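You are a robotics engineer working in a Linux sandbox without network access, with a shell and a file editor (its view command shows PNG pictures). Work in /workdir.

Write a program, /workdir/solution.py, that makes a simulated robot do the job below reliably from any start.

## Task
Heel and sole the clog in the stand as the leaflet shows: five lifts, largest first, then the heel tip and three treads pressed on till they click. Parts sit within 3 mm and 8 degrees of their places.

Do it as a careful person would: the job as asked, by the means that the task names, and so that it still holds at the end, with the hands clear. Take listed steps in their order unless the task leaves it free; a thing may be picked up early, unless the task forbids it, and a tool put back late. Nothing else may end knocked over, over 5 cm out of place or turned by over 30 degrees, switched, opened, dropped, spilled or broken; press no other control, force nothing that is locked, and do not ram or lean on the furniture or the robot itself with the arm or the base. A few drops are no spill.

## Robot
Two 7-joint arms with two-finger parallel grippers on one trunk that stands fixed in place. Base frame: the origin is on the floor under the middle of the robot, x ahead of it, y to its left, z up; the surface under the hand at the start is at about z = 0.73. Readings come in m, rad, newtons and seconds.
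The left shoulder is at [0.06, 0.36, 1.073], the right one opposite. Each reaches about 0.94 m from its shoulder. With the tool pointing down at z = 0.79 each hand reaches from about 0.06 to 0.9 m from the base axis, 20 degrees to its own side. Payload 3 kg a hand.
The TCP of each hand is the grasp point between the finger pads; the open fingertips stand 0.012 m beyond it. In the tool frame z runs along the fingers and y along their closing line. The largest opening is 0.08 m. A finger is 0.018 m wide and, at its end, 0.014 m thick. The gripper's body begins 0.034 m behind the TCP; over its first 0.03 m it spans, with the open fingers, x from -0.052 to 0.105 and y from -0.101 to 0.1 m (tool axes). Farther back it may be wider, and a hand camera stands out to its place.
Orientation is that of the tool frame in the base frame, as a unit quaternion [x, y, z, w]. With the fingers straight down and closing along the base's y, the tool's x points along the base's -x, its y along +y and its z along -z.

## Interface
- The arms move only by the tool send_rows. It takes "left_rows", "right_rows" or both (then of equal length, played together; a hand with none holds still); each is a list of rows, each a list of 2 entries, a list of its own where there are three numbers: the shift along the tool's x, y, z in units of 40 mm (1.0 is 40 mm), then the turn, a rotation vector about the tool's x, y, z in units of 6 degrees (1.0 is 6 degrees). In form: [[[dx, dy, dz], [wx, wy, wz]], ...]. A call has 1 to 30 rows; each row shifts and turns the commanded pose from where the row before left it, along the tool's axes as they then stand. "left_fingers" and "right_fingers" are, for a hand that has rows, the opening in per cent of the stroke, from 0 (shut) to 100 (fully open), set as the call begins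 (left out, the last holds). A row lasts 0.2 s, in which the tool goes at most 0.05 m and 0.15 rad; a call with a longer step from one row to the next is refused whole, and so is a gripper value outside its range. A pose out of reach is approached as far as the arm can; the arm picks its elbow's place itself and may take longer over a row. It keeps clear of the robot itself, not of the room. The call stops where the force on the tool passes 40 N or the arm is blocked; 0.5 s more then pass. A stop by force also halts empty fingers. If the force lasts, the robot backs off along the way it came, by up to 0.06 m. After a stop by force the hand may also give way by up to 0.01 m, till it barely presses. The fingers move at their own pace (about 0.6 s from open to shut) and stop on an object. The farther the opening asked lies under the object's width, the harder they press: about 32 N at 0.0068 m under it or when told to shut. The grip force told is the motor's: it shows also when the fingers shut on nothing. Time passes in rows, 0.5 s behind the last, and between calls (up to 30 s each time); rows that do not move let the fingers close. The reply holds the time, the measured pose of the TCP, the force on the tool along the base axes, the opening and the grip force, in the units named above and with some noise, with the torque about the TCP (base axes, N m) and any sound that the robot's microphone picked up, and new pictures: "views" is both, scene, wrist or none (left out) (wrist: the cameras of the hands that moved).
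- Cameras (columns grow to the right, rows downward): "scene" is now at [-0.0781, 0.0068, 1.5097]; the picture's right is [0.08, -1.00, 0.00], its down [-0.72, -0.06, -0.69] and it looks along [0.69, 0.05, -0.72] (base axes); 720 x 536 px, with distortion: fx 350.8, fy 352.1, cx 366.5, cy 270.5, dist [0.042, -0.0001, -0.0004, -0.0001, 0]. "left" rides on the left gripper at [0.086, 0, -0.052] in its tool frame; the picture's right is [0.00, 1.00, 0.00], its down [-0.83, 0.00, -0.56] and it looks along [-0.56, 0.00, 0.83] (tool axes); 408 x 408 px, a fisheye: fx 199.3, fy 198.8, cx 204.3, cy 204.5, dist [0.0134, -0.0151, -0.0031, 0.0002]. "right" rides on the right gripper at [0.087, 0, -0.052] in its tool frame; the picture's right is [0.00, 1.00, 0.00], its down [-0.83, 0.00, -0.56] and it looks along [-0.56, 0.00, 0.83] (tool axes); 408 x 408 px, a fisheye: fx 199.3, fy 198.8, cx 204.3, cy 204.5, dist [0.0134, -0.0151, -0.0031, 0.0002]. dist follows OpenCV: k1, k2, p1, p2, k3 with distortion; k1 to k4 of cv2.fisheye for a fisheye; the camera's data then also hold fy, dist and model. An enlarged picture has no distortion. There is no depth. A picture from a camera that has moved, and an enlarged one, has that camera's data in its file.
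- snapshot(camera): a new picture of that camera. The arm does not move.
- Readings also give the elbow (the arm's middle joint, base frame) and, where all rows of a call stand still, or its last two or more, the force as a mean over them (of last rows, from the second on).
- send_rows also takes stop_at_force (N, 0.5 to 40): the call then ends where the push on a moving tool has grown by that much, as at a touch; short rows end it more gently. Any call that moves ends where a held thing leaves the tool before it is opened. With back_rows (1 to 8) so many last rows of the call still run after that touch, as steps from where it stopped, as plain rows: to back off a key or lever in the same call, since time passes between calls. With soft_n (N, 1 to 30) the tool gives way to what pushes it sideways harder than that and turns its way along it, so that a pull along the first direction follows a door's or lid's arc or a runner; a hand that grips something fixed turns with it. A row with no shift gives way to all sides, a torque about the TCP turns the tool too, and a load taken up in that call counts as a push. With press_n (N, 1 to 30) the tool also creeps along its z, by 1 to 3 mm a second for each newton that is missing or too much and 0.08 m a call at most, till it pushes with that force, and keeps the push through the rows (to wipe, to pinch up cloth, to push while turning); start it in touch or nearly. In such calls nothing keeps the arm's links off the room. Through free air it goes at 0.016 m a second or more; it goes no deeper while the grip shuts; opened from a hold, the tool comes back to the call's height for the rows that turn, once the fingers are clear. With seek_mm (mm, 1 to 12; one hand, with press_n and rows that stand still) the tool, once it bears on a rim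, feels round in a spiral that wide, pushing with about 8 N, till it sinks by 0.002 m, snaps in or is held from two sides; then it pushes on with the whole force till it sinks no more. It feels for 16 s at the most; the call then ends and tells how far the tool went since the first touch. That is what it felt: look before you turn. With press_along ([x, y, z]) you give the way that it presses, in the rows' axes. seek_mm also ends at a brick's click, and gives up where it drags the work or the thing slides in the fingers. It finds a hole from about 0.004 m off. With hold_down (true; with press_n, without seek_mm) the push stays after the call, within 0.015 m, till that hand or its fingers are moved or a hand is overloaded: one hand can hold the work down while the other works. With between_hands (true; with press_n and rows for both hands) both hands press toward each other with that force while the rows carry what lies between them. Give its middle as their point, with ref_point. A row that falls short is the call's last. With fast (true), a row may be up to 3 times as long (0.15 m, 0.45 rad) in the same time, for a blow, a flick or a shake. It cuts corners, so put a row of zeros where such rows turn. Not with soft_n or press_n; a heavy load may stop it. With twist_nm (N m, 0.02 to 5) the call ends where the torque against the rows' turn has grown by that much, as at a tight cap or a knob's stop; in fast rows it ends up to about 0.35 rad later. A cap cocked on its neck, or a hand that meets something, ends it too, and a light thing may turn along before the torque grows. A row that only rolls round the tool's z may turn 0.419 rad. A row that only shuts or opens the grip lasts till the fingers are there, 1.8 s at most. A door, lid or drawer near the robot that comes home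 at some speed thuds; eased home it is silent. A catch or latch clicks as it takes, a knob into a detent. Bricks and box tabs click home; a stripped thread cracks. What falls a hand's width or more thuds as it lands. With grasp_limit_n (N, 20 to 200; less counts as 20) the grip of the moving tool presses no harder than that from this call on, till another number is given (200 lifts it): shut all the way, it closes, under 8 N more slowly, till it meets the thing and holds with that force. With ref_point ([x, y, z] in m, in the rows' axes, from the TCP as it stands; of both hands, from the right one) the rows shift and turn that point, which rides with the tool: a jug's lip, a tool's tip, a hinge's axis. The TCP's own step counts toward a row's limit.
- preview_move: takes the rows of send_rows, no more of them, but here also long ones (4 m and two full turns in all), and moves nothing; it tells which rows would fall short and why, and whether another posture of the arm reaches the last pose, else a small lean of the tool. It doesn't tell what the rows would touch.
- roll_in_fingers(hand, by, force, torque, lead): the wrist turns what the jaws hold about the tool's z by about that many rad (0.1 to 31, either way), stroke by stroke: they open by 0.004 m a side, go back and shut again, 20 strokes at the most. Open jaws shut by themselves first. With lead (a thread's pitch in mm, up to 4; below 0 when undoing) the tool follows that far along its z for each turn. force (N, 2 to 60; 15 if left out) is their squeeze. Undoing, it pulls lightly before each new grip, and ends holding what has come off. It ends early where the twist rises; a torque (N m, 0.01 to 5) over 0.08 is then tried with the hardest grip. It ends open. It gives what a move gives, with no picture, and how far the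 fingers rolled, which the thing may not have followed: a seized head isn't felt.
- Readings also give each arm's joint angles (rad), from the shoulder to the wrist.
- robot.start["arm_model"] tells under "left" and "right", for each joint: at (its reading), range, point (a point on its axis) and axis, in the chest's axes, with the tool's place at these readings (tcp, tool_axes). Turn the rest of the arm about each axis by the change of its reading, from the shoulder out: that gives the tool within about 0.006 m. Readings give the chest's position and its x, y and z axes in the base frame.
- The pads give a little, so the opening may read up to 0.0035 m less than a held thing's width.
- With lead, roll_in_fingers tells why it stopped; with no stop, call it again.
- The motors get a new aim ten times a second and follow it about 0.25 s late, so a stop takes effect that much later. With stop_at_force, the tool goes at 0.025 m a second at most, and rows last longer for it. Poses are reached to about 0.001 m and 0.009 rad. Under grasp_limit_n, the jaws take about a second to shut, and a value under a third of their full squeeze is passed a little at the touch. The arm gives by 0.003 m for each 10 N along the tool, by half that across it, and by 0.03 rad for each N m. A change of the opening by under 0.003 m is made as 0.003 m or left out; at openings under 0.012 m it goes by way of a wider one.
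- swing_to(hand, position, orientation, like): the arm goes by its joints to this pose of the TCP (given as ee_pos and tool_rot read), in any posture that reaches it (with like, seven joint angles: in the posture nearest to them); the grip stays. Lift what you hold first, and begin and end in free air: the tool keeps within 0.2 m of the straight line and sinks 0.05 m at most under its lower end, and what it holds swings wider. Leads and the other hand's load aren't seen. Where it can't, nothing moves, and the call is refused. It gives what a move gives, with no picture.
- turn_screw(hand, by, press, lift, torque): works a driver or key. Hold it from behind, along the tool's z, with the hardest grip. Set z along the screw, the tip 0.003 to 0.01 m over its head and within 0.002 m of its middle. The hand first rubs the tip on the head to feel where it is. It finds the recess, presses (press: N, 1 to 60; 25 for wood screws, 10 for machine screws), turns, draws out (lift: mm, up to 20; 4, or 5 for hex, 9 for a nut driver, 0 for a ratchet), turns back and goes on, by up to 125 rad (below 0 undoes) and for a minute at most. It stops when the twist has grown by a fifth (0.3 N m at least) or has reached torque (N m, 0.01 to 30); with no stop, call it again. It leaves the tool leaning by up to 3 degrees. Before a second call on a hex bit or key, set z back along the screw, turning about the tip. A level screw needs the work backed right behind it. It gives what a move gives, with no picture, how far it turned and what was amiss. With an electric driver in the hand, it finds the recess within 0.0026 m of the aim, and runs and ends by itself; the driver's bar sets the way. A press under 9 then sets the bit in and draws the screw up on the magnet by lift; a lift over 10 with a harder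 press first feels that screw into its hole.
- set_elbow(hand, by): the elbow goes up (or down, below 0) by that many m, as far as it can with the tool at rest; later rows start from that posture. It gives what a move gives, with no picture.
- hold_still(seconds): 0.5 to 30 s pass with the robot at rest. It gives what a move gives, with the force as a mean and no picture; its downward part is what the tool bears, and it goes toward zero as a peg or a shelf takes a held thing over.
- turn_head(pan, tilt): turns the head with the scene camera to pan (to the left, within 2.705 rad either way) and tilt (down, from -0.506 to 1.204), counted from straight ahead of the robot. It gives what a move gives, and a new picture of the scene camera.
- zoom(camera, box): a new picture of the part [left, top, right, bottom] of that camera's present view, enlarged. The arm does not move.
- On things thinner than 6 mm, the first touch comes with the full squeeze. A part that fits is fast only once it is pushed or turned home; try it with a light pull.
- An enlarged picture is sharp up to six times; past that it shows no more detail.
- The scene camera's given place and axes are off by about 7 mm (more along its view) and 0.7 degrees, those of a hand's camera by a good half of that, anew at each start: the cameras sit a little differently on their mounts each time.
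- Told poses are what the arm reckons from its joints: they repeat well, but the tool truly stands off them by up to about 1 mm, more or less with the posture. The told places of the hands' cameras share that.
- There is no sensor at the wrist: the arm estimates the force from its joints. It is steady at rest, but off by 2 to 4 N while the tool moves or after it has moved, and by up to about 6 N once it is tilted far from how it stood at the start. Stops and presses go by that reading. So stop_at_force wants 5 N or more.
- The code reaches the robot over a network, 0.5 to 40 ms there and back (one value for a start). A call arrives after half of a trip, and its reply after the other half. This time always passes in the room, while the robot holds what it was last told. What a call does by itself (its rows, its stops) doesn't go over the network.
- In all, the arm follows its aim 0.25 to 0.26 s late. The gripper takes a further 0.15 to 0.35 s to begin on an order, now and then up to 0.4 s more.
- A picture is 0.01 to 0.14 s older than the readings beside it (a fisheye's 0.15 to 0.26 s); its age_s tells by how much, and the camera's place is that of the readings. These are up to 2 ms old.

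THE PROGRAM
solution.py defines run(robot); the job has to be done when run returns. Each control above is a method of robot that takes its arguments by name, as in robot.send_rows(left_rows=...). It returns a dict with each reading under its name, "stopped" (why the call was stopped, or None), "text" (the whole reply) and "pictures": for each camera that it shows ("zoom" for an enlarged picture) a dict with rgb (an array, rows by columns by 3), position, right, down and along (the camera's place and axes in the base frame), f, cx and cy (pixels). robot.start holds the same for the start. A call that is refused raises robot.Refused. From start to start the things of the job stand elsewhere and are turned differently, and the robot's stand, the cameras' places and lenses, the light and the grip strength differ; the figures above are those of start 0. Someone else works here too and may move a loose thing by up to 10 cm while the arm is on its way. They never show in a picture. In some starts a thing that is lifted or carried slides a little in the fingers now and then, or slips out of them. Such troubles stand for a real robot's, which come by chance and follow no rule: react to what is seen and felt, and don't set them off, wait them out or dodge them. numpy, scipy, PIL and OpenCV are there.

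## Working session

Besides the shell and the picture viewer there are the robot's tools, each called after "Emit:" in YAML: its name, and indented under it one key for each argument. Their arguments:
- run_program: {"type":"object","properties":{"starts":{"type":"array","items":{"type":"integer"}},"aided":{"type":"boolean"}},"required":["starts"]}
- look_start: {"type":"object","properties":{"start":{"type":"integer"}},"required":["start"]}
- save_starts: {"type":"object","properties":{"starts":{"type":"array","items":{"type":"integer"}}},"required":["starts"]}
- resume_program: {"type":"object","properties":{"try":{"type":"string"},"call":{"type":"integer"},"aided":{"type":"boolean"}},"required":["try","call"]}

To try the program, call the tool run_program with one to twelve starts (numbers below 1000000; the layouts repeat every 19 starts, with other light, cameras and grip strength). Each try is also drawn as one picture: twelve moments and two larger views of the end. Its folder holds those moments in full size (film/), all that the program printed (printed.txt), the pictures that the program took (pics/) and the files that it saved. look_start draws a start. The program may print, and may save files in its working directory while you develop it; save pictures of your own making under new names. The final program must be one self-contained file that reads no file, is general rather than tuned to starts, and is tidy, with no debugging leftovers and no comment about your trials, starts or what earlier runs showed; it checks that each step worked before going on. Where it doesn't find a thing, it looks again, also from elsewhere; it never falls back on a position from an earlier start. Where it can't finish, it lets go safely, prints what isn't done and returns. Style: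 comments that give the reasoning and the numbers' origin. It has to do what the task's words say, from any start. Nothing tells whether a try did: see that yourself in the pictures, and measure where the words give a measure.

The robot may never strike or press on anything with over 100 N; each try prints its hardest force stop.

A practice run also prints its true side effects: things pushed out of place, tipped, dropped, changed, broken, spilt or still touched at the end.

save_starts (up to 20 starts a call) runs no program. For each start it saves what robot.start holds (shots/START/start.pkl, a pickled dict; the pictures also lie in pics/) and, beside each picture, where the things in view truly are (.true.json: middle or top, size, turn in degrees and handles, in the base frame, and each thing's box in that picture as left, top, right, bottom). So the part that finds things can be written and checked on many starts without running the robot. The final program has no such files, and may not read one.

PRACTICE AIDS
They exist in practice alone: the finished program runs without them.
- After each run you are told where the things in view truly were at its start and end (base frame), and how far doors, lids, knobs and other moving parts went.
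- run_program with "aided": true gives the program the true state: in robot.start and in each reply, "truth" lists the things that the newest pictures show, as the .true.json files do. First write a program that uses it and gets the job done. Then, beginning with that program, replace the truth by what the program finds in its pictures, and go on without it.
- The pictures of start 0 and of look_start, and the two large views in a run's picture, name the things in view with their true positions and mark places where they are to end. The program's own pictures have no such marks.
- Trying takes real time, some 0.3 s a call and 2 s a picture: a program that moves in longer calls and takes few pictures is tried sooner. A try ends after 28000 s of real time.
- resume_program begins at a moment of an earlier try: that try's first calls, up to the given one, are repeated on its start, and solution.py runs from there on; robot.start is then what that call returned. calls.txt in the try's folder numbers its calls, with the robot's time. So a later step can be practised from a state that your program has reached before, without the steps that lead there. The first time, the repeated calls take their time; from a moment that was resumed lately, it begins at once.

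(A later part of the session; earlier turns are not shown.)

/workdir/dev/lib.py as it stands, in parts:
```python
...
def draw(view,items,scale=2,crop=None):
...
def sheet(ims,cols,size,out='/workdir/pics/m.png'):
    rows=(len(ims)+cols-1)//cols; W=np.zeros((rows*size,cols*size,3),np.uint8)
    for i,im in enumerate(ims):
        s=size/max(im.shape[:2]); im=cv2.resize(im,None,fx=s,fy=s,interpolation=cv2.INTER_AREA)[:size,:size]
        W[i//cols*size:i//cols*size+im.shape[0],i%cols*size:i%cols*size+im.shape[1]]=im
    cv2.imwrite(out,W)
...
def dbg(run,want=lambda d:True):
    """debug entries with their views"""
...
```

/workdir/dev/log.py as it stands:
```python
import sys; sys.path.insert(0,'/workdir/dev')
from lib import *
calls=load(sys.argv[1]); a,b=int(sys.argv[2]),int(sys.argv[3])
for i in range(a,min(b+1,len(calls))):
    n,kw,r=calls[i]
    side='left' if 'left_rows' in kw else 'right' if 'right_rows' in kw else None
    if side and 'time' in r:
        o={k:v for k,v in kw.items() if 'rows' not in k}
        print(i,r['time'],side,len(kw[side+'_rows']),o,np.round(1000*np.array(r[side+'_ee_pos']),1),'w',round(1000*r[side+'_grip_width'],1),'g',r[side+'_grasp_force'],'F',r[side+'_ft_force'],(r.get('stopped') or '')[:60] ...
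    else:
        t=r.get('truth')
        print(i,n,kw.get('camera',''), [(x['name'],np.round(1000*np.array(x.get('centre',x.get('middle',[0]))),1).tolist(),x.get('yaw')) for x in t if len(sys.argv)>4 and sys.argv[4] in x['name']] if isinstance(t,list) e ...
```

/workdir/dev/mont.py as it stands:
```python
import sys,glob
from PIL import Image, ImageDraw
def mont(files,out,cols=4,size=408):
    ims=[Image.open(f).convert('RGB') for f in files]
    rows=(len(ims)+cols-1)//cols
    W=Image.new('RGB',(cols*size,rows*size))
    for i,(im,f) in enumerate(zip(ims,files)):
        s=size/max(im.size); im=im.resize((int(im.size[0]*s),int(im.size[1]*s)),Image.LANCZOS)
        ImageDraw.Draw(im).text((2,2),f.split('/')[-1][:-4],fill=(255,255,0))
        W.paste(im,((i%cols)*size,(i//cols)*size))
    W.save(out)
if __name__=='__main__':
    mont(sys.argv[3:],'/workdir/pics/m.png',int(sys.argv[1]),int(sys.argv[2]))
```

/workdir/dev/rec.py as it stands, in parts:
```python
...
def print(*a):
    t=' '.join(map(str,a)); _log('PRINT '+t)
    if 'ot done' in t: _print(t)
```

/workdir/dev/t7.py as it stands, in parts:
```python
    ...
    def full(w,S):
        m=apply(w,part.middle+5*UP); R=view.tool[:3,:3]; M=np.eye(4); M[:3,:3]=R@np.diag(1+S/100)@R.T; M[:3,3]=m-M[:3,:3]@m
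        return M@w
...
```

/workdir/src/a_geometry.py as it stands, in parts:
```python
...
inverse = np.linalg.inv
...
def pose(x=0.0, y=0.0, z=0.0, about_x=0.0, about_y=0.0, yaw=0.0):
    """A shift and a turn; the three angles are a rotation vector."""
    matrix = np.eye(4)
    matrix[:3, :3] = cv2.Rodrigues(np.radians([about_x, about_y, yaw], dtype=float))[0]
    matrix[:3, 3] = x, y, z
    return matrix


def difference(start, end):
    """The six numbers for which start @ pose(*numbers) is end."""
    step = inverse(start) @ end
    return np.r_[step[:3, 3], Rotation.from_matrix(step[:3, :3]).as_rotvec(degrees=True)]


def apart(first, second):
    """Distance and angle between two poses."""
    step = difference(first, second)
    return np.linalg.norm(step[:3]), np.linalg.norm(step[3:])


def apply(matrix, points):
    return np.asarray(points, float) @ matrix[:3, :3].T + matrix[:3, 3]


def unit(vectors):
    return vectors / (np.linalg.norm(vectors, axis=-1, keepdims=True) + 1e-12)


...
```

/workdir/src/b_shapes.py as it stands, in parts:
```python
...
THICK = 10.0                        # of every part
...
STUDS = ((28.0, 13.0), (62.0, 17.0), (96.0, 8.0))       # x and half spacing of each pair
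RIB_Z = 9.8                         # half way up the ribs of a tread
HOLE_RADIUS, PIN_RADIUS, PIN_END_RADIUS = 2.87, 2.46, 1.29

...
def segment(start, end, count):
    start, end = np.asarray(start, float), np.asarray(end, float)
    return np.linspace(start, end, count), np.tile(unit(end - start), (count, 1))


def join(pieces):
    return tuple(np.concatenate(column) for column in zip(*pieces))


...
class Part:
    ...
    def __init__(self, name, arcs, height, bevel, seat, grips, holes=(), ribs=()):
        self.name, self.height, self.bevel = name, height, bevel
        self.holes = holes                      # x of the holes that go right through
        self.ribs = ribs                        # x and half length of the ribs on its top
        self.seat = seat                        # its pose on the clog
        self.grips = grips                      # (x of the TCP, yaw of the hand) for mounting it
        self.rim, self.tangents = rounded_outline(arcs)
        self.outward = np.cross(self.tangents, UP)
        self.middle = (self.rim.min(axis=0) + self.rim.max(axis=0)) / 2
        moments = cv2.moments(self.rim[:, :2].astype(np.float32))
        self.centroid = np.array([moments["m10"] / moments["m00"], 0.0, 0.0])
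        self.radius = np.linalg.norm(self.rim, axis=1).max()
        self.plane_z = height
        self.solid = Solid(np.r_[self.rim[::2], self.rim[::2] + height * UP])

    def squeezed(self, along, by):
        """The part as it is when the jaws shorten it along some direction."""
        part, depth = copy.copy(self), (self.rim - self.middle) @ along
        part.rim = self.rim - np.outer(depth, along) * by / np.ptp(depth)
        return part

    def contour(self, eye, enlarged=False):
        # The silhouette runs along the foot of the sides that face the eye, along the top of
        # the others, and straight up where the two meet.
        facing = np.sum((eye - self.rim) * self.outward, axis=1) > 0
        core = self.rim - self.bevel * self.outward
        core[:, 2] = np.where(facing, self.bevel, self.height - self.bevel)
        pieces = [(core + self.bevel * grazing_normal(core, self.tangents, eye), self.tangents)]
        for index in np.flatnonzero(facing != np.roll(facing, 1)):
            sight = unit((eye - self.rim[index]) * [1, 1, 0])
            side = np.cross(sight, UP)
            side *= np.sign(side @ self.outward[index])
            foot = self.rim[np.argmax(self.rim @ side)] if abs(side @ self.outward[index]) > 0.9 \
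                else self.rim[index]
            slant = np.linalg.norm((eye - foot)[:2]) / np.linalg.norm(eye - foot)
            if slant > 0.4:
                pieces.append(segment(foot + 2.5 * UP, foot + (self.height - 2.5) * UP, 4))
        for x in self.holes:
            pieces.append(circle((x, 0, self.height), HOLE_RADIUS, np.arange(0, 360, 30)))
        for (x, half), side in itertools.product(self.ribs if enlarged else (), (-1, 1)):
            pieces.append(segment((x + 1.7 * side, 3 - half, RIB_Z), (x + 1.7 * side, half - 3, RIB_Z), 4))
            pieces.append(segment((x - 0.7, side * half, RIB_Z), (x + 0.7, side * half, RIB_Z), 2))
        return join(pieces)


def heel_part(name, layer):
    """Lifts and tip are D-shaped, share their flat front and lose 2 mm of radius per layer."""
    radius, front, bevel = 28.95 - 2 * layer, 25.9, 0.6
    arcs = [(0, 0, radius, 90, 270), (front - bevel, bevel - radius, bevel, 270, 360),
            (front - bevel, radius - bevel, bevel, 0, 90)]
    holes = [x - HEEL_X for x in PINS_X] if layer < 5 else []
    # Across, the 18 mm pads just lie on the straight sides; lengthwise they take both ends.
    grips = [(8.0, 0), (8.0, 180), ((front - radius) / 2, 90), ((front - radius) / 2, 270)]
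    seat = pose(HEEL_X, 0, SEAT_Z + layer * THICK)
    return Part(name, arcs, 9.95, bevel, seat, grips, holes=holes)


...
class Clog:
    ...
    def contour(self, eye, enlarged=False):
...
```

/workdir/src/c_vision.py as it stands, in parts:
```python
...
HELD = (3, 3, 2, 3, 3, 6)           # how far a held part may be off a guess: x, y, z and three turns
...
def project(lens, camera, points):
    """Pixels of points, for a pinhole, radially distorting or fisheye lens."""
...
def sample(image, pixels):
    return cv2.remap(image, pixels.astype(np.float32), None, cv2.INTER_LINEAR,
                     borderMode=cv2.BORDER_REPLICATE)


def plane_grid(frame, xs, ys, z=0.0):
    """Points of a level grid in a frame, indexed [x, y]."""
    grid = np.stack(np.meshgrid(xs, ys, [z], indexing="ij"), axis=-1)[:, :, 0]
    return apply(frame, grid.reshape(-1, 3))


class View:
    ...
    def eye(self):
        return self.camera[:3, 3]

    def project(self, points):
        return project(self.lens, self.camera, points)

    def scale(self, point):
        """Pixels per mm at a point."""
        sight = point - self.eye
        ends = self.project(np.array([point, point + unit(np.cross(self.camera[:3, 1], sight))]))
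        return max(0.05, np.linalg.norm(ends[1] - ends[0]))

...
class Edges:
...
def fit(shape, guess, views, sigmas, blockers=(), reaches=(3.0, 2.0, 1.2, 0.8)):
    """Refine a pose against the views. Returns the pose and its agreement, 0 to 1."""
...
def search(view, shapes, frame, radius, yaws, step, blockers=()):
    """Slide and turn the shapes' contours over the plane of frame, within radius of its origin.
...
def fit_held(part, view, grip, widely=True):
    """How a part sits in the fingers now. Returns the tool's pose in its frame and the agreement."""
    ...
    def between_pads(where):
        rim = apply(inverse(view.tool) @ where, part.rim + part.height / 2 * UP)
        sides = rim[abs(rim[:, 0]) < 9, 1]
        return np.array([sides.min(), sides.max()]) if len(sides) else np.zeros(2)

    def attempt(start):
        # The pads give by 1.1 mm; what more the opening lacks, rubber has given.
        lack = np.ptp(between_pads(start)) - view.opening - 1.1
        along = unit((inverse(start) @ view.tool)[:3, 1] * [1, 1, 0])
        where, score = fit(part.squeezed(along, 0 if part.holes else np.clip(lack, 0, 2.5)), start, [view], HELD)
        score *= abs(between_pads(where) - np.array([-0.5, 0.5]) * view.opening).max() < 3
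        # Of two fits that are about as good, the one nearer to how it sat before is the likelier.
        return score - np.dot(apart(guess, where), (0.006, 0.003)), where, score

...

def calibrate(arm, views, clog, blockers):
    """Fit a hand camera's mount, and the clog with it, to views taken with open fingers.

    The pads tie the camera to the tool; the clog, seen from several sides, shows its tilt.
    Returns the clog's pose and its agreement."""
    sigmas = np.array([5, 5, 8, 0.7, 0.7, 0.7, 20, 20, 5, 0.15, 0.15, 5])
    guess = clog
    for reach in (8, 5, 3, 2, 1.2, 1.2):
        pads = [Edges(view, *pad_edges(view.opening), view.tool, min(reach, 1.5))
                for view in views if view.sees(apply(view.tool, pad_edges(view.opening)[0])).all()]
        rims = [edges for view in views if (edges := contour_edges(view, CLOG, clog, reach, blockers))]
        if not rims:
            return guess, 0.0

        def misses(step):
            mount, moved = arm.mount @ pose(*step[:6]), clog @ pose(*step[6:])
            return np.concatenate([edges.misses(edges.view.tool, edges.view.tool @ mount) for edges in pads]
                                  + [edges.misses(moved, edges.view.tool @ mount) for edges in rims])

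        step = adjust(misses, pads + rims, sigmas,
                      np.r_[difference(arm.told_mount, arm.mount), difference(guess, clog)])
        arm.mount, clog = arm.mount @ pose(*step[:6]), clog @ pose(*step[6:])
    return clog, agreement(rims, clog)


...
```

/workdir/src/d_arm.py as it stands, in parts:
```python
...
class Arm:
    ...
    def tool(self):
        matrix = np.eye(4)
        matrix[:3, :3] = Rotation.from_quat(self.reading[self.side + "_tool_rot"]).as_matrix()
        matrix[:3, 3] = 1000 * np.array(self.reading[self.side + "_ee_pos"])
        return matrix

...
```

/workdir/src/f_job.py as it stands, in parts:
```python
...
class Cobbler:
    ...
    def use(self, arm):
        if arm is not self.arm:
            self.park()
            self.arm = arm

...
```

View /workdir/runs/017_start0/film.png

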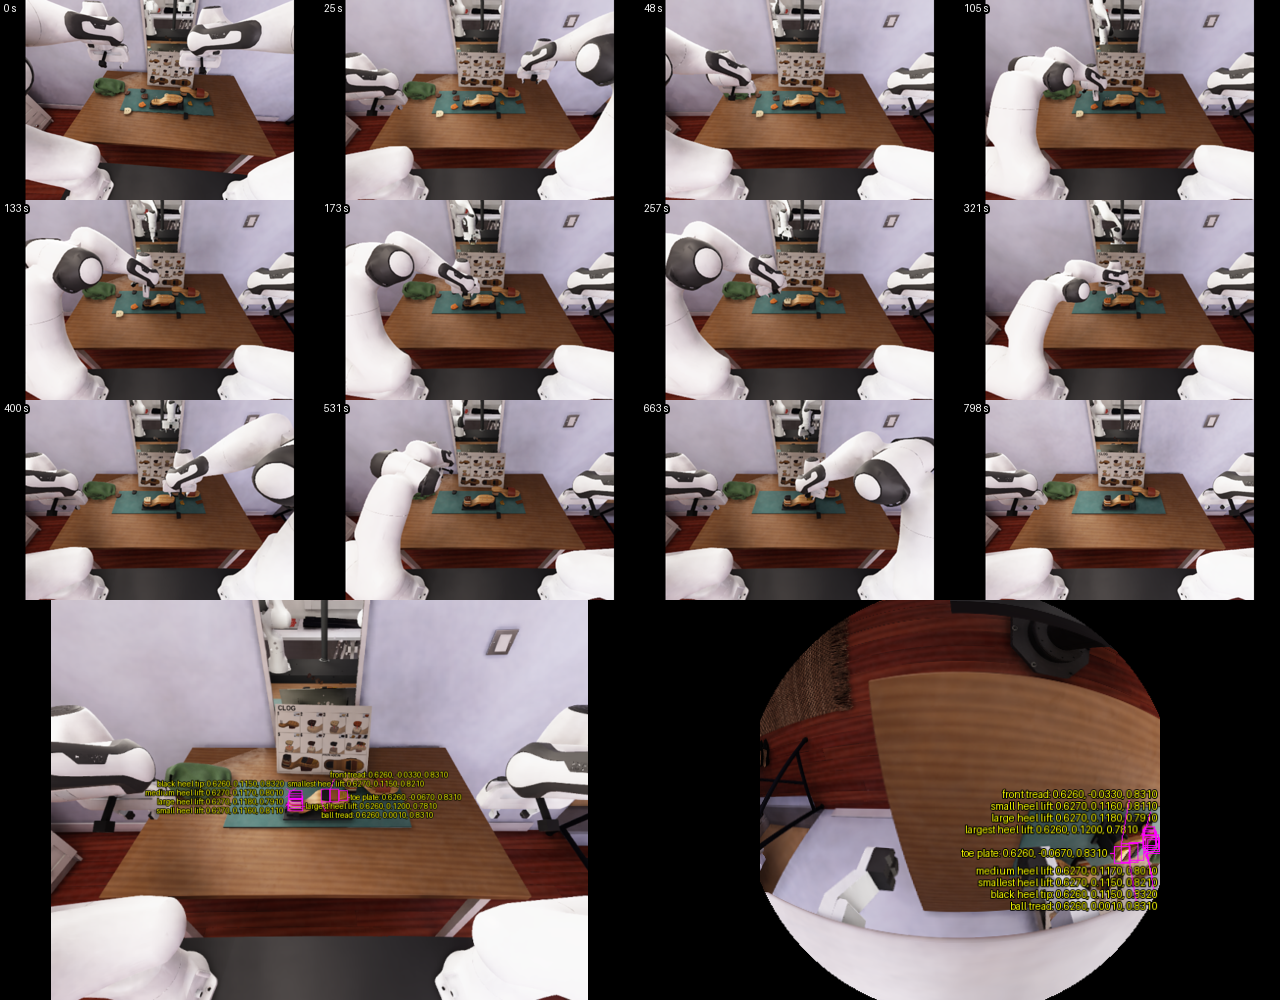

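```bash
cd /workdir && for s in 0 1 2 3; do echo == $s; grep -E "front tread" runs/017_start$s/log.txt | grep -v inspect | cut -c1-150; done; python3 dev/mont.py 4 400 $(ls runs/017_start1/d39[0-9]_*.jpg runs/017_start1/d40*.jpg | tail -4) $(ls runs/017_start3/d3*.jpg | tail -5 | head -5 | sed -n '1p;3p;4p;5p'); python3 dev/log.py 017_start3 314 324; python3 dev/log.py 017_start1 392 402
```

```text
== 0
[329] plan front tread ('right', 'cost', 0, 'yaw', 0, 'tilt', 0, 68, 0, ([-0. ,  0. , 14.1]))
[334] last front tread (([-0.4 ,  0.2 , -0.07, -0.18, -0.3 , -0.22]), 0.95)
[338] shut front tread 53.8
[341] grip front tread (([-0.05, -0.29,  0.36, -1.23, -0.13,  1.41]), (0.76), 53.8)
[343] grip front tread (([ 0.31,  0.  ,  0.26,  0.25, -0.35, -0.26]), (0.81), 53.8)
[344] posts front tread (([-0.33,  0.05, -0.04, -0.02,  0.  , -0.08]), 0.91)
[346] grip front tread (([-0.18,  0.25,  0.  ,  0.62,  0.07, -0.8 ]), (0.88), 55.9)
[348] touch front tread (([-0.25, -0.35, -1.28,  0.03, -0.17,  0.06]), False)
[349] down front tread (([-0.13, -0.44,  0.32, -0.05, -0.58,  0.06]), True, [-7.7, -4.7, 19.5])
[353] seat front tread (([-0.7 ,  0.02,  0.  , -0.1 , -2.13, -0.32]), [0.79, 0.79, 0.54])
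== 1
[376] plan front tread ('right', 'cost', 4, 'yaw', 0, 'tilt', 0, 68, 0, ([-0.2, -0.1, 15.2]))
[380] last front tread (([-0.28, -0.63, -0.35,  0.38, -0.49, -0.03]), 0.89)
[384] shut front tread 54.0
[387] grip front tread (([ 0.78, -1.4 ,  1.33, -0.75, -0.19, -1.86]), (0.71), 54.0)
[389] grip front tread (([-0.7 , -0.16, -2.18, -1.23, -5.4 ,  1.61]), (0.8), 54.0)
[390] posts front tread (([-0.52,  0.5 , -0.29, -0.  ,  0.04,  0.07]), 0.9)
[392] grip front tread (([ 1.52, -0.11,  0.94, -0.22, -1.06,  0.64]), (0.75), 56.0)
[397] touch front tread (([ 0.17, -0.33, -0.37, -0.15,  0.2 ,  0.02]), False)
[399] down front tread (([ 0.21, -0.86,  1.56, -0.81,  0.21, -0.02]), False, [-6.8, -4.3, 30.5])
[403] seat front tread (([-0.85,  0.92,  1.73,  0.11, -3.24,  0.19]), [0.72, 0.72, 0.56])
== 2
[352] plan front tread ('right', 'cost', 1, 'yaw', 0, 'tilt', 0, 68, 0, ([-0. ,  0. , 14.3]))
[356] last front tread (([-0.62,  0.13,  0.05, -0.32, -0.59,  0.08]), 0.91)
[360] shut front tread 53.5
[363] grip front tread (([ 0.02, -0.7 ,  0.28, -0.51,  0.4 ,  0.89]), (0.76), 53.5)
[365] grip front tread (([ 0.49,  0.05,  0.32,  0.19, -0.65, -0.16]), (0.8), 53.2)
[366] posts front tread (([-0.77,  0.24, -0.25, -0.02,  0.04, -0.1 ]), 0.92)
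[368] grip front tread (([-0.3 ,  0.17, -0.07,  0.34, -0.02, -0.74]), (0.83), 55.8)
[372] touch front tread (([-0.38, -0.3 , -1.35,  0.  ,  0.08, -0.21]), False)
[373] down front tread (([-0.05, -0.6 ,  0.25,  0.  , -0.41, -0.21]), True, [-6.4, -6.5, 19.5])
[377] seat front tread (([-0.69,  0.42,  0.08, -0.08, -3.4 ,  0.41]), [0.72, 0.72, 0.6])
== 3
[300] plan front tread ('right', 'cost', 0, 'yaw', 0, 'tilt', 0, 68, 0, ([ 0.,  0., 14.]))
[304] last front tread (([ 0.53, -0.64,  0.65, -0.66, -0.56,  0.59]), 0.86)
[308] shut front tread 53.199999999999996
[311] grip front tread (([ 0.73,  0.56,  0.1 ,  0.7 ,  0.34, -0.99]), (0.79), 53.2)
[313] grip front tread (([-0.69, -0.02, -1.85, -0.07, -4.86,  0.26]), (0.79), 53.2)
[314] posts front tread (([-0.83,  0.62, -0.01, -0.02,  0.03, -0.11]), 0.95)
[316] grip front tread (([ 1.44,  0.08,  0.88,  0.11, -0.99, -0.02]), (0.78), 55.6)
[319] touch front tread (([-0.21, -0.19, -4.11, -0.11, -0.11,  0.1 ]), False)
[321] down front tread (([-1.01, -2.13,  0.58,  0.28, -0.51, -0.08]), False, [-7.2, -0.9, 29.8])
[325] seat front tread (([  1.98,   1.53,   9.1 ,   0.42, -15.72,  -0.52]), [0.55, 0.54, 0.6])
314 zoom right []
315 690.8 right 7 {} [675.8 -33.3 854.1] w 55.6 g 40.8 F [0.0, 1.7, 0.3]  
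316 zoom right []
317 692.5 right 5 {} [675.8 -31.6 847.5] w 55.6 g 40.7 F [-2.3, 2.1, 0.1]  
318 694.0 right 5 {} [676.1 -32.4 847.4] w 55.6 g 40.4 F [-1.1, 2.1, 0.2]  
319 696.6 right 13 {'stop_at_force': 8.0} [676.2 -32.5 843.8] w 55.2 g 41.2 F [-0.3, 2.2, 1.4] stopped in row 10 (right hand): the force on the tool change 
320 699.1 right 10 {'press_n': 20, 'press_along': [0.10456101459916811, -0.008030842918393101, 0.9944860480610136]} [677.8 -31.2 839.7] w 55.2 g 41.0 F [-4.0, 0.9, 18.9]  
321 701.7 right 10 {'press_n': 30, 'press_along': [0.10876181275021927, -0.0036204597983943987, 0.994061245778214]} [678.1 -31.2 839.2] w 55.2 g 41.0 F [-7.2, -0.9, 29.8]  
322 704.6 right 6 {'right_fingers': 81.49999999999999} [679.1 -31.3 840.2] w 65.2 g 0.1 F [0.2, 3.0, 0.1]  
323 706.4 right 6 {} [676.6 -32.5 872.2] w 65.2 g 0.0 F [1.9, 0.2, -1.0]  
324 707.9 right 5 {} [678.7 -30.9 889.8] w 65.2 g 0.1 F [-0.3, 1.3, -1.5]  
392 zoom right []
393 800.3 right 5 {} [ 675.9 -180.1  849.6] w 56.0 g 30.1 F [-1.4, -1.2, -0.9]  
394 801.8 right 5 {} [ 675.8 -180.1  849.6] w 56.0 g 30.7 F [-0.4, -0.9, -0.5]  
395 803.4 right 5 {} [ 675.9 -178.9  849.6] w 56.0 g 30.2 F [-1.0, -1.4, -1.0]  
396 804.9 right 5 {} [ 676.6 -179.5  849.4] w 56.0 g 29.7 F [-1.6, -0.4, -1.0]  
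397 808.0 right 13 {'stop_at_force': 8.0} [ 676.4 -179.9  842.2] w 56.0 g 29.7 F [-1.9, -1.7, 2.5]  
398 810.6 right 10 {'press_n': 20, 'press_along': [0.12166998330176779, 0.032934236578633265, 0.9920240678654577]} [ 676.8 -179.8  840.6] w 56.0 g 30.4 F [-4.6, -3.1, 20.1]  
399 813.1 right 10 {'press_n': 30, 'press_along': [0.12153234347834774, 0.027357566795227904, 0.9922103874822645]} [ 677.  -179.7  840.3] w 56.0 g 29.8 F [-6.8, -4.3, 30.5]  
400 816.2 right 6 {'right_fingers': 82.5} [ 677.5 -179.6  840.8] w 66.0 g 0.0 F [-1.2, -0.3, -0.3]  
401 818.0 right 6 {} [ 674.7 -179.6  875.1] w 66.0 g 0.1 F [-3.1, -0.6, -0.7]  
402 819.5 right 5 {} [ 677.1 -179.7  890.2] w 66.0 g 0.1 F [-2.5, -1.4, -0.8]  
```

View /workdir/pics/m.png

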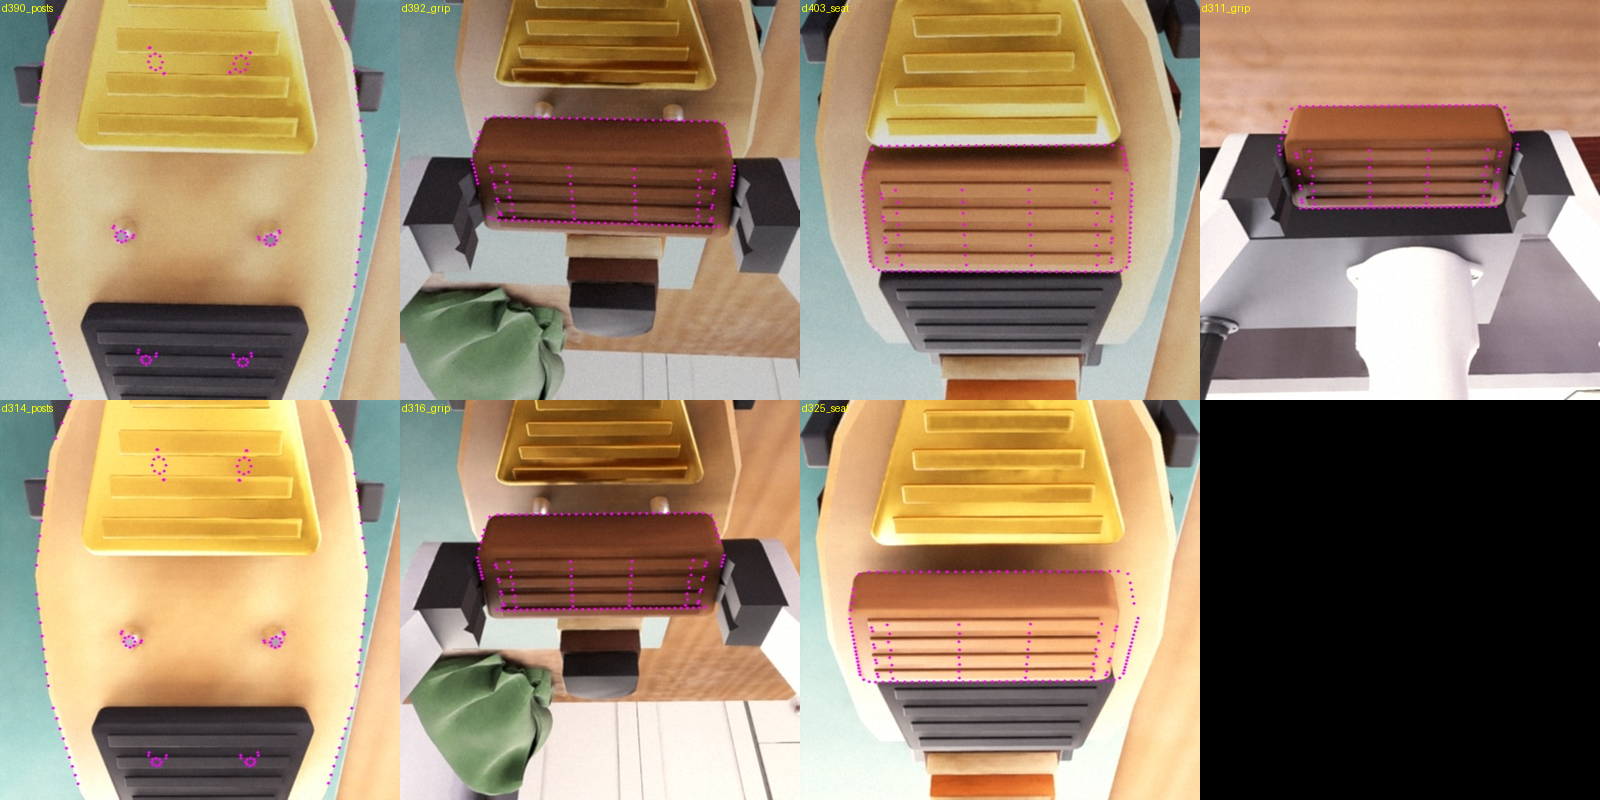

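```bash
cd /workdir && cat > dev/t15.py <<'EOF'
import sys; sys.path.insert(0,'/workdir/dev')
from lib import *
ims=[]
for run in sys.argv[2:]:
    ds=dbg(run,lambda d:d['tag'] in('shut','grip') and d['name']==sys.argv[1])
    grip=None
    for d in ds:
        v=d['view']
        if d['tag']=='shut': grip=inverse(d['where'])@v.tool
        w=v.tool@inverse(grip)
        print(v.lens['rgb'].shape,v.scale(w[:3,3]),v.opening)
        im=draw(v,[(d['part'],w,(255,0,255))],2); h=im.shape[0]; ims.append(im[h//4:3*h//4])
H=min(i.shape[0] for i in ims); W=ims[0].shape[1]
rows=[np.hstack([i[:H] for i in ims[k:k+2]]) for k in range(0,len(ims)-1,2)]
out=np.vstack(rows); s=1700/out.shape[1]
cv2.imwrite('/workdir/pics/m.png',cv2.resize(out,None,fx=s,fy=s,interpolation=cv2.INTER_AREA))
EOF
python3 dev/t15.py "front tread" 017_start3
```

```text
(408, 408, 3) 4.178168345833906 53.199999999999996
(408, 408, 3) 3.8813950156026813 53.199999999999996
(408, 408, 3) 3.85360725059954 53.199999999999996
(408, 408, 3) 4.009218734616162 55.599999999999994
```

View /workdir/pics/m.png

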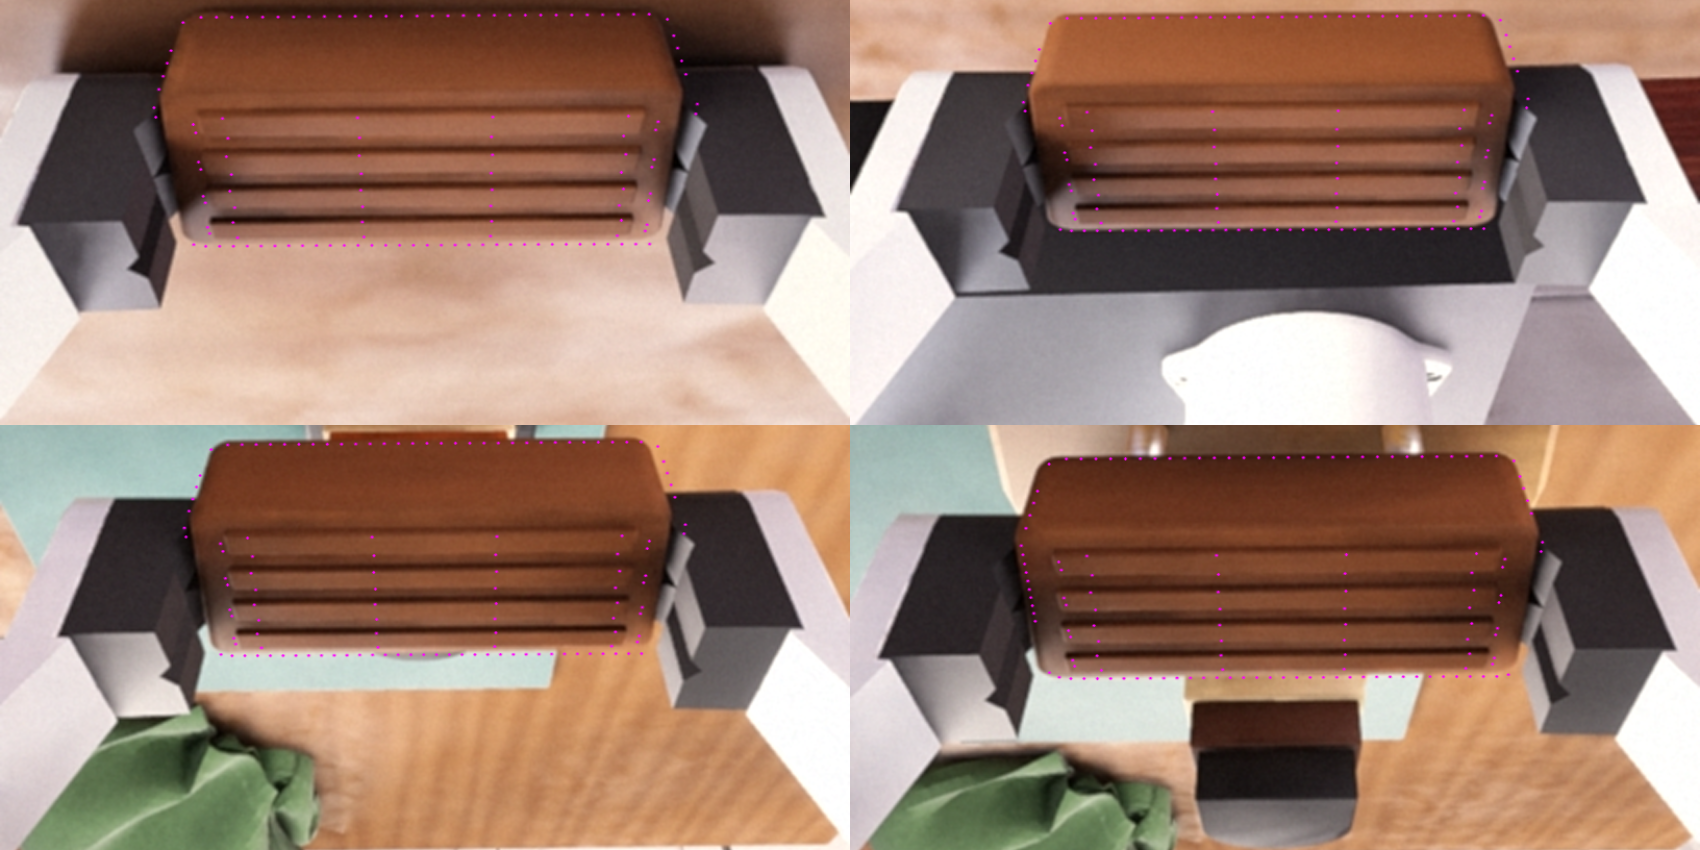

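```bash
cd /workdir && cat > dev/t16.py <<'EOF'
import sys; sys.path.insert(0,'/workdir/dev')
from lib import *
import matplotlib; matplotlib.use('Agg'); import matplotlib.pyplot as plt
fig,ax=plt.subplots(4,1,figsize=(16,11))
for a,run in zip(ax,sys.argv[1:]):
    ds=dbg(run,lambda d:d['tag'] in('shut','grip','last','inspect') and d['name']=='front tread')
    for d in ds:
        v=d['view']
        if d['tag']=='shut': grip=inverse(d['where'])@v.tool
        w=v.tool@inverse(grip) if d['tag'] in('shut','grip') else d['where']
        if d['tag']=='grip' and d is not ds[-1]: continue
        xs=np.arange(-20,32,.1); pts=plane_grid(w,xs,np.arange(-14,14.1,1),10.0)
        L=sample(v.lab,v.project(pts).reshape(len(xs),-1,2))[...,0].mean(1)
        e=apply(inverse(w),v.eye)
        a.plot(xs,L/np.median(L[100:300]),label='%s eye %s'%(d['tag'],e.round()))
    a.set_xticks(range(-20,32)); a.grid(); a.legend(); a.set_ylim(0.2,1.6)
plt.tight_layout(); plt.savefig('/workdir/pics/m.png',dpi=100)
EOF
python3 dev/t16.py 017_start0 017_start1 017_start2 017_start3 && echo ok
```

```text
Traceback (most recent call last):
  File "/workdir/dev/t16.py", line 3, in <module>
    import matplotlib; matplotlib.use('Agg'); import matplotlib.pyplot as plt
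    ^^^^^^^^^^^^^^^^^
ModuleNotFoundError: No module named 'matplotlib'
```

```bash
cd /workdir && cat > dev/t16.py <<'EOF'
import sys; sys.path.insert(0,'/workdir/dev')
from lib import *
im=np.full((1000,1600,3),255,np.uint8)
for k,run in enumerate(sys.argv[1:]):
    ds=dbg(run,lambda d:d['tag'] in('shut','grip','last','inspect') and d['name']=='front tread')
    for x in range(-20,32): cv2.line(im,((x+20)*30,k*250),((x+20)*30,k*250+240),(220,220,220) if x%5 else (150,150,150),1); cv2.putText(im,str(x),((x+20)*30,k*250+248),0,.35,(0,0,0))
    for j,d in enumerate(ds):
        v=d['view']
        if d['tag']=='shut': grip=inverse(d['where'])@v.tool
        w=v.tool@inverse(grip) if d['tag'] in('shut','grip') else d['where']
        if d['tag']=='grip' and d is not ds[-1]: continue
        xs=np.arange(-20,32,.1); pts=plane_grid(w,xs,np.arange(-14,14.1,1),10.0)
        L=sample(v.lab,v.project(pts).reshape(len(xs),-1,2))[...,0].mean(1)
        e=apply(inverse(w),v.eye); col={'inspect':(255,0,0),'last':(0,150,0),'shut':(0,0,255),'grip':(0,0,0)}[d['tag']]
        y=k*250+240-np.clip(L/np.median(L[100:300])-.3,0,1.2)*200
        cv2.polylines(im,[np.c_[(xs+20)*30,y].astype(np.int32)],False,col,1,cv2.LINE_AA); cv2.putText(im,'%s %s'%(d['tag'],e.round()),(1330,k*250+15+14*j),0,.45,col)
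cv2.imwrite('/workdir/pics/m.png',im)
EOF
python3 dev/t16.py 017_start0 017_start1 017_start2 017_start3 && echo ok
```

```text
ok
```

View /workdir/pics/m.png

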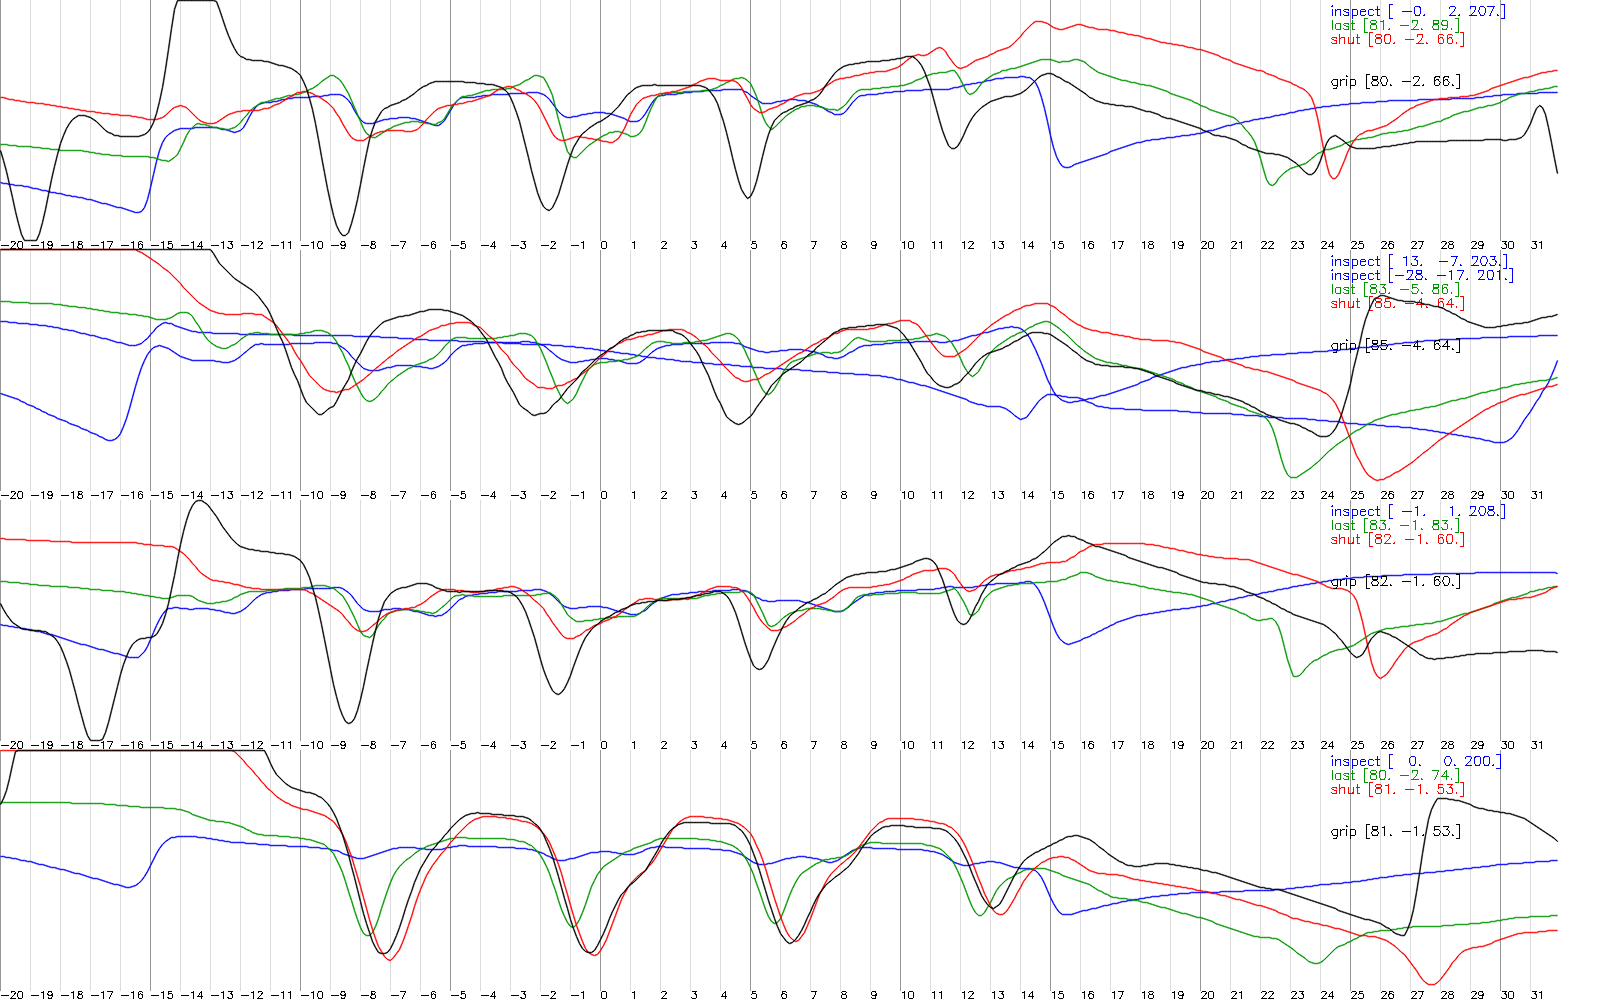

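```bash
cd /workdir && cat > dev/ed.py <<'EOF'
V='/workdir/src/c_vision.py'; J='/workdir/src/f_job.py'; A='/workdir/src/d_arm.py'; B='/workdir/src/e_bench.py'; S='/workdir/src/b_shapes.py'; G='/workdir/src/a_geometry.py'
def sub(f,a,b):
    s=open(f).read(); assert s.count(a)==1,(f,a,s.count(a))
    open(f,'w').write(s.replace(a,b))
def between(f,a,b,new):
    s=open(f).read(); assert s.count(a)==1,(f,a,s.count(a)); i=s.index(a); j=s.index(b,i+1) if b else len(s)
    open(f,'w').write(s[:i]+new+s[j:])
EOF
python3 - <<'EOF'
import sys; sys.path.insert(0,'/workdir/dev')
from ed import *
sub(S,"RIB_Z = 9.8                         # half way up the ribs of a tread\n","RIB_HALF, RIB_FOOT = 1.7, 9.1       # half the width of a tread's ribs, and where they begin\n")
sub(S,'''        self.plane_z = height
''','''        self.plane_z = height
        self.squash = np.eye(4)
''')
between(S,"    def squeezed(self","    def contour(self, eye, enlarged=False):\n        # The silhouette",'''    def squeezed(self, along, by):
        """The part as it is when the jaws shorten it along some direction."""
        part, shrink = copy.copy(self), np.eye(4)
        shrink[:3, :3] -= np.outer(along, along) * by / np.ptp(self.rim @ along)
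        part.squash = pose(*self.middle) @ shrink @ pose(*-self.middle)
        return part

''')
between(S,"        for (x, half), side in itertools.product(self.ribs","\n\ndef heel_part",'''        for (x, half), side in itertools.product(self.ribs if enlarged else (), (-1, 1)):
            edge = x + side * RIB_HALF
            # Seen at a slant, the near flank of a rib is a dark line with two edges.
            flank = side * unit(eye - [edge, 0, THICK])[0] > 0.55
            for z in (THICK, RIB_FOOT) if flank else (THICK,):
                pieces.append(segment((edge, 3 - half, z), (edge, half - 3, z), 9 if flank else 4))
            pieces.append(segment((x - 0.7, side * half, THICK - 0.2), (x + 0.7, side * half, THICK - 0.2), 2))
        points, tangents = join(pieces)
        return apply(self.squash, points), tangents
''')
between(V,"    def attempt(start):","def calibrate",'''    def attempt(start, reaches):
        # The pads give by 1 mm; what more the opening lacks, rubber has given.
        lack = 0 if part.holes else np.clip(np.ptp(between_pads(start)) - view.opening - 1.0, 0, 3.5)
        along = unit((inverse(start) @ view.tool)[:3, 1] * [1, 1, 0])
        where, score = fit(part.squeezed(along, lack), start, [view], HELD, reaches=reaches)
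        score *= abs(between_pads(where) - np.array([-0.5, 0.5]) * view.opening).max() < 3
        # Of two fits that are about as good, the one nearer to how it sat before is the likelier.
        return score - np.dot(apart(guess, where), (0.006, 0.003)), where, score

    def starts():
        yield guess
        # It may have turned as the jaws shut, slid down, or swung about their closing line.
        for swing, sunk in itertools.product((0, 8, -8, 16, -16, 26, -26, 38, -38) if widely else (), (0, 4)):
            frame = view.tool @ pose(z=6 + sunk, about_y=swing) @ pose(z=-6) @ inverse(grip)
            yield search(view, [part], frame, 14, range(-48, 49, 3), 1.0)[0][2]

    fits = []
    for start in starts():
        # A wide search for edges can take a strong one nearby for a faint one that is right.
        fits += [attempt(start, reaches) for reaches in ((1.0, 0.8, 0.8), (3.0, 2.0, 1.2, 0.8))]
        _, where, score = max(fits, key=lambda result: result[0])
        if score > 0.85:
            break
    return inverse(where) @ view.tool, score


''')
EOF
cat > dev/t13.py <<'EOF'
import sys; sys.path.insert(0,'/workdir/dev')
from lib import *
rng=np.random.default_rng(0); ims=[]; bad=0; n=0
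only=sys.argv[1].split(',')
for run in sys.argv[2:]:
    last=None
    for d in dbg(run,lambda d:d['tag'] in('shut','grip') and any(o in d['name'] for o in only)):
        p,v=d['part'],d['view']
        if d['tag']=='shut': grip=inverse(d['where'])@v.tool; continue
        if last is not None and np.allclose(last,v.tool,atol=.5): continue
        last=v.tool
        t=time.time(); g,sc=fit_held(p,v,grip); t=time.time()-t; w=v.tool@inverse(g)
        dd=difference(v.tool@inverse(grip),w); 
        pg=g@pose(rng.uniform(-3,3),0,rng.uniform(-1,5),0,rng.uniform(-12,12),rng.uniform(-3,3))
        g2,sc2=fit_held(p,v,pg); e=difference(w,v.tool@inverse(g2)); n+=1
        flag=abs(e[:2]).max()>.7 or sc<.7 or abs(e[3:]).max()>2
        np.set_printoptions(precision=1)
        print(run[-2:],d['n'],p.name[:5],dd,'%.2f %.1fs'%(sc,t),*(['| pert',e,'%.2f'%sc2,'<<<'] if flag else []))
        if flag: bad+=1; ims.append(draw(v,[(p,w,(255,0,255)),(p,v.tool@inverse(g2),(0,255,0))],1))
        grip=g
print(bad,n); 
if ims: sheet(ims[:12],4,400)
EOF
python3 dev/t13.py tread,toe 017_start0 017_start1 017_start2 017_start3
```

```text
t0 259 toe p [  4.8   9.3  -0.1  -0.1   0.1 -40.3] 0.94 0.1s
t0 279 toe p [ 0.2 -0.2  0.2 -0.4  0.1 -0.2] 0.98 0.0s
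t0 282 toe p [ 0.1 -0.1 -0.1 -0.1  0.3  0.4] 0.89 0.0s
t0 285 toe p [ 0.  -0.1 -0.1  0.3 -0.5 -0.2] 0.87 0.0s
t0 310 ball  [-0.1 -0.8 -0.6 -0.4  0.   0.2] 0.91 0.0s
t0 313 ball  [-0.  -0.1 -0.1 -0.2 -0.  -0. ] 0.96 0.0s | pert [ 0.1  1.8  1.3  1.1 -0.3  0.1] 0.94 <<<
t0 316 ball  [ 0.   0.5  0.4  0.4 -0.2  0. ] 0.96 0.0s | pert [ 0.   0.9  0.7  0.6 -0.1 -0. ] 0.96 <<<
t0 341 front [-0.1 -0.   0.3 -0.4 -0.2  0.2] 0.82 0.9s
t0 343 front [-0.1 -0.  -0.  -0.1  0.2  0.4] 0.94 0.0s
t0 346 front [ 0.2  0.   0.2  0.2 -0.2 -0.3] 0.89 0.0s
t1 313 toe p [-0.2  1.3 -0.5  0.3  1.4  0.1] 0.82 0.8s
t1 333 toe p [ 0.5 -0.1 -0.2 -0.4 -0.4 -0.1] 0.94 0.0s
t1 335 toe p [ 0.   0.2  0.1  0.2  0.1 -0. ] 0.92 0.0s
t1 338 toe p [ 0.1 -0.1 -0.1  0.2 -0.2  0.4] 0.88 0.0s
t1 359 ball  [-0.1 -0.8 -0.3 -0.7 -0.1  0.1] 0.88 0.0s | pert [ 0.   1.6  1.1  1.   0.1 -0.2] 0.92 <<<
t1 361 ball  [-0.1 -0.2 -0.2 -0.2  0.1 -0.3] 0.92 0.0s
t1 364 ball  [ 0.   0.6  0.3  0.5 -0.2 -0. ] 0.87 0.0s | pert [ 0.   1.1  0.8  0.6 -0.1  0. ] 0.85 <<<
t1 387 front [ 0.2 -1.6  0.9 -2.3  0.4  0.1] 0.80 0.9s
t1 389 front [ 0.  -0.1  0.  -0.8  0.2  1.1] 0.86 0.0s
t1 392 front [ 0.3 -0.   0.2  0.1 -0.3 -0.1] 0.85 0.0s
t2 308 toe p [-0.1  0.1 -0.2  0.6  0.9 -0.4] 0.88 0.0s
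t2 310 toe p [-0.   1.3 -2.8 -0.2  1.   0.6] 0.85 0.1s | pert [ 0.4 -0.6  1.7 -6.9 -1.1  1.5] 0.73 <<<
t2 313 toe p [ 0.2 -1.2 -1.  -0.5 -1.1 -0. ] 0.89 0.0s | pert [ 0.1  0.8  1.7 -2.9  0.   0.6] 0.72 <<<
t2 337 ball  [ 0.9 -0.5 -0.   0.2 -1.3 -0.5] 0.93 0.0s | pert [ 0.1  1.1  0.8  0.6 -0.3  0.2] 0.93 <<<
t2 339 ball  [-0.1  0.   0.1  0.   0.5  0. ] 0.91 0.0s | pert [ 0.   0.7  0.6  0.5 -0.1  0.1] 0.91 <<<
t2 342 ball  [ 0.1  0.5  0.3  0.4 -0.2  0.1] 0.90 0.0s | pert [ 0.   0.8  0.6  0.5 -0.   0.1] 0.93 <<<
t2 363 front [ 0.  -0.5  0.3 -0.2  0.3  0.2] 0.78 0.9s | pert [ 0.8  0.   0.5  0.2 -0.9 -0. ] 0.79 <<<
t2 365 front [ 0.4  0.   0.3  0.3 -0.3 -0.2] 0.91 0.0s
t2 368 front [-0.3  0.  -0.1 -0.2  0.1  0.1] 0.83 0.9s
t3 255 toe p [-0.4 -0.3  0.4 -0.5 -0.1  0.2] 0.73 0.8s
t3 257 toe p [-0.   0.2 -0.1  0.2 -0.2 -0.3] 0.93 0.0s
t3 260 toe p [-0.1  0.2 -0.2  0.1  0.5  0. ] 0.94 0.0s | pert [ 0.2  0.4  1.5  5.9  0.5 -0.9] 0.64 <<<
t3 282 ball  [-0.7  1.3 -2.6  0.7  0.4 -0.3] 0.96 0.1s | pert [ 0.  -1.1 -0.8 -0.7 -0.1  0.2] 0.96 <<<
t3 284 ball  [-0.  -1.4 -1.  -1.  -0.2  0.1] 0.95 0.0s
t3 287 ball  [ 0.  -0.1 -0.2  0.1 -0.2  0.1] 0.93 0.0s | pert [ 0.   1.8  1.3  1.2 -0.1 -0.1] 0.87 <<<
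t3 311 front [ 0.6  0.5  0.   0.3  0.5 -0.3] 0.91 0.0s
t3 313 front [ 0.2  0.   0.  -0.1 -0.9 -0. ] 0.83 0.9s
t3 316 front [-0.   0.1  0.   0.3 -0.1 -0.1] 0.84 0.9s
13 38
```

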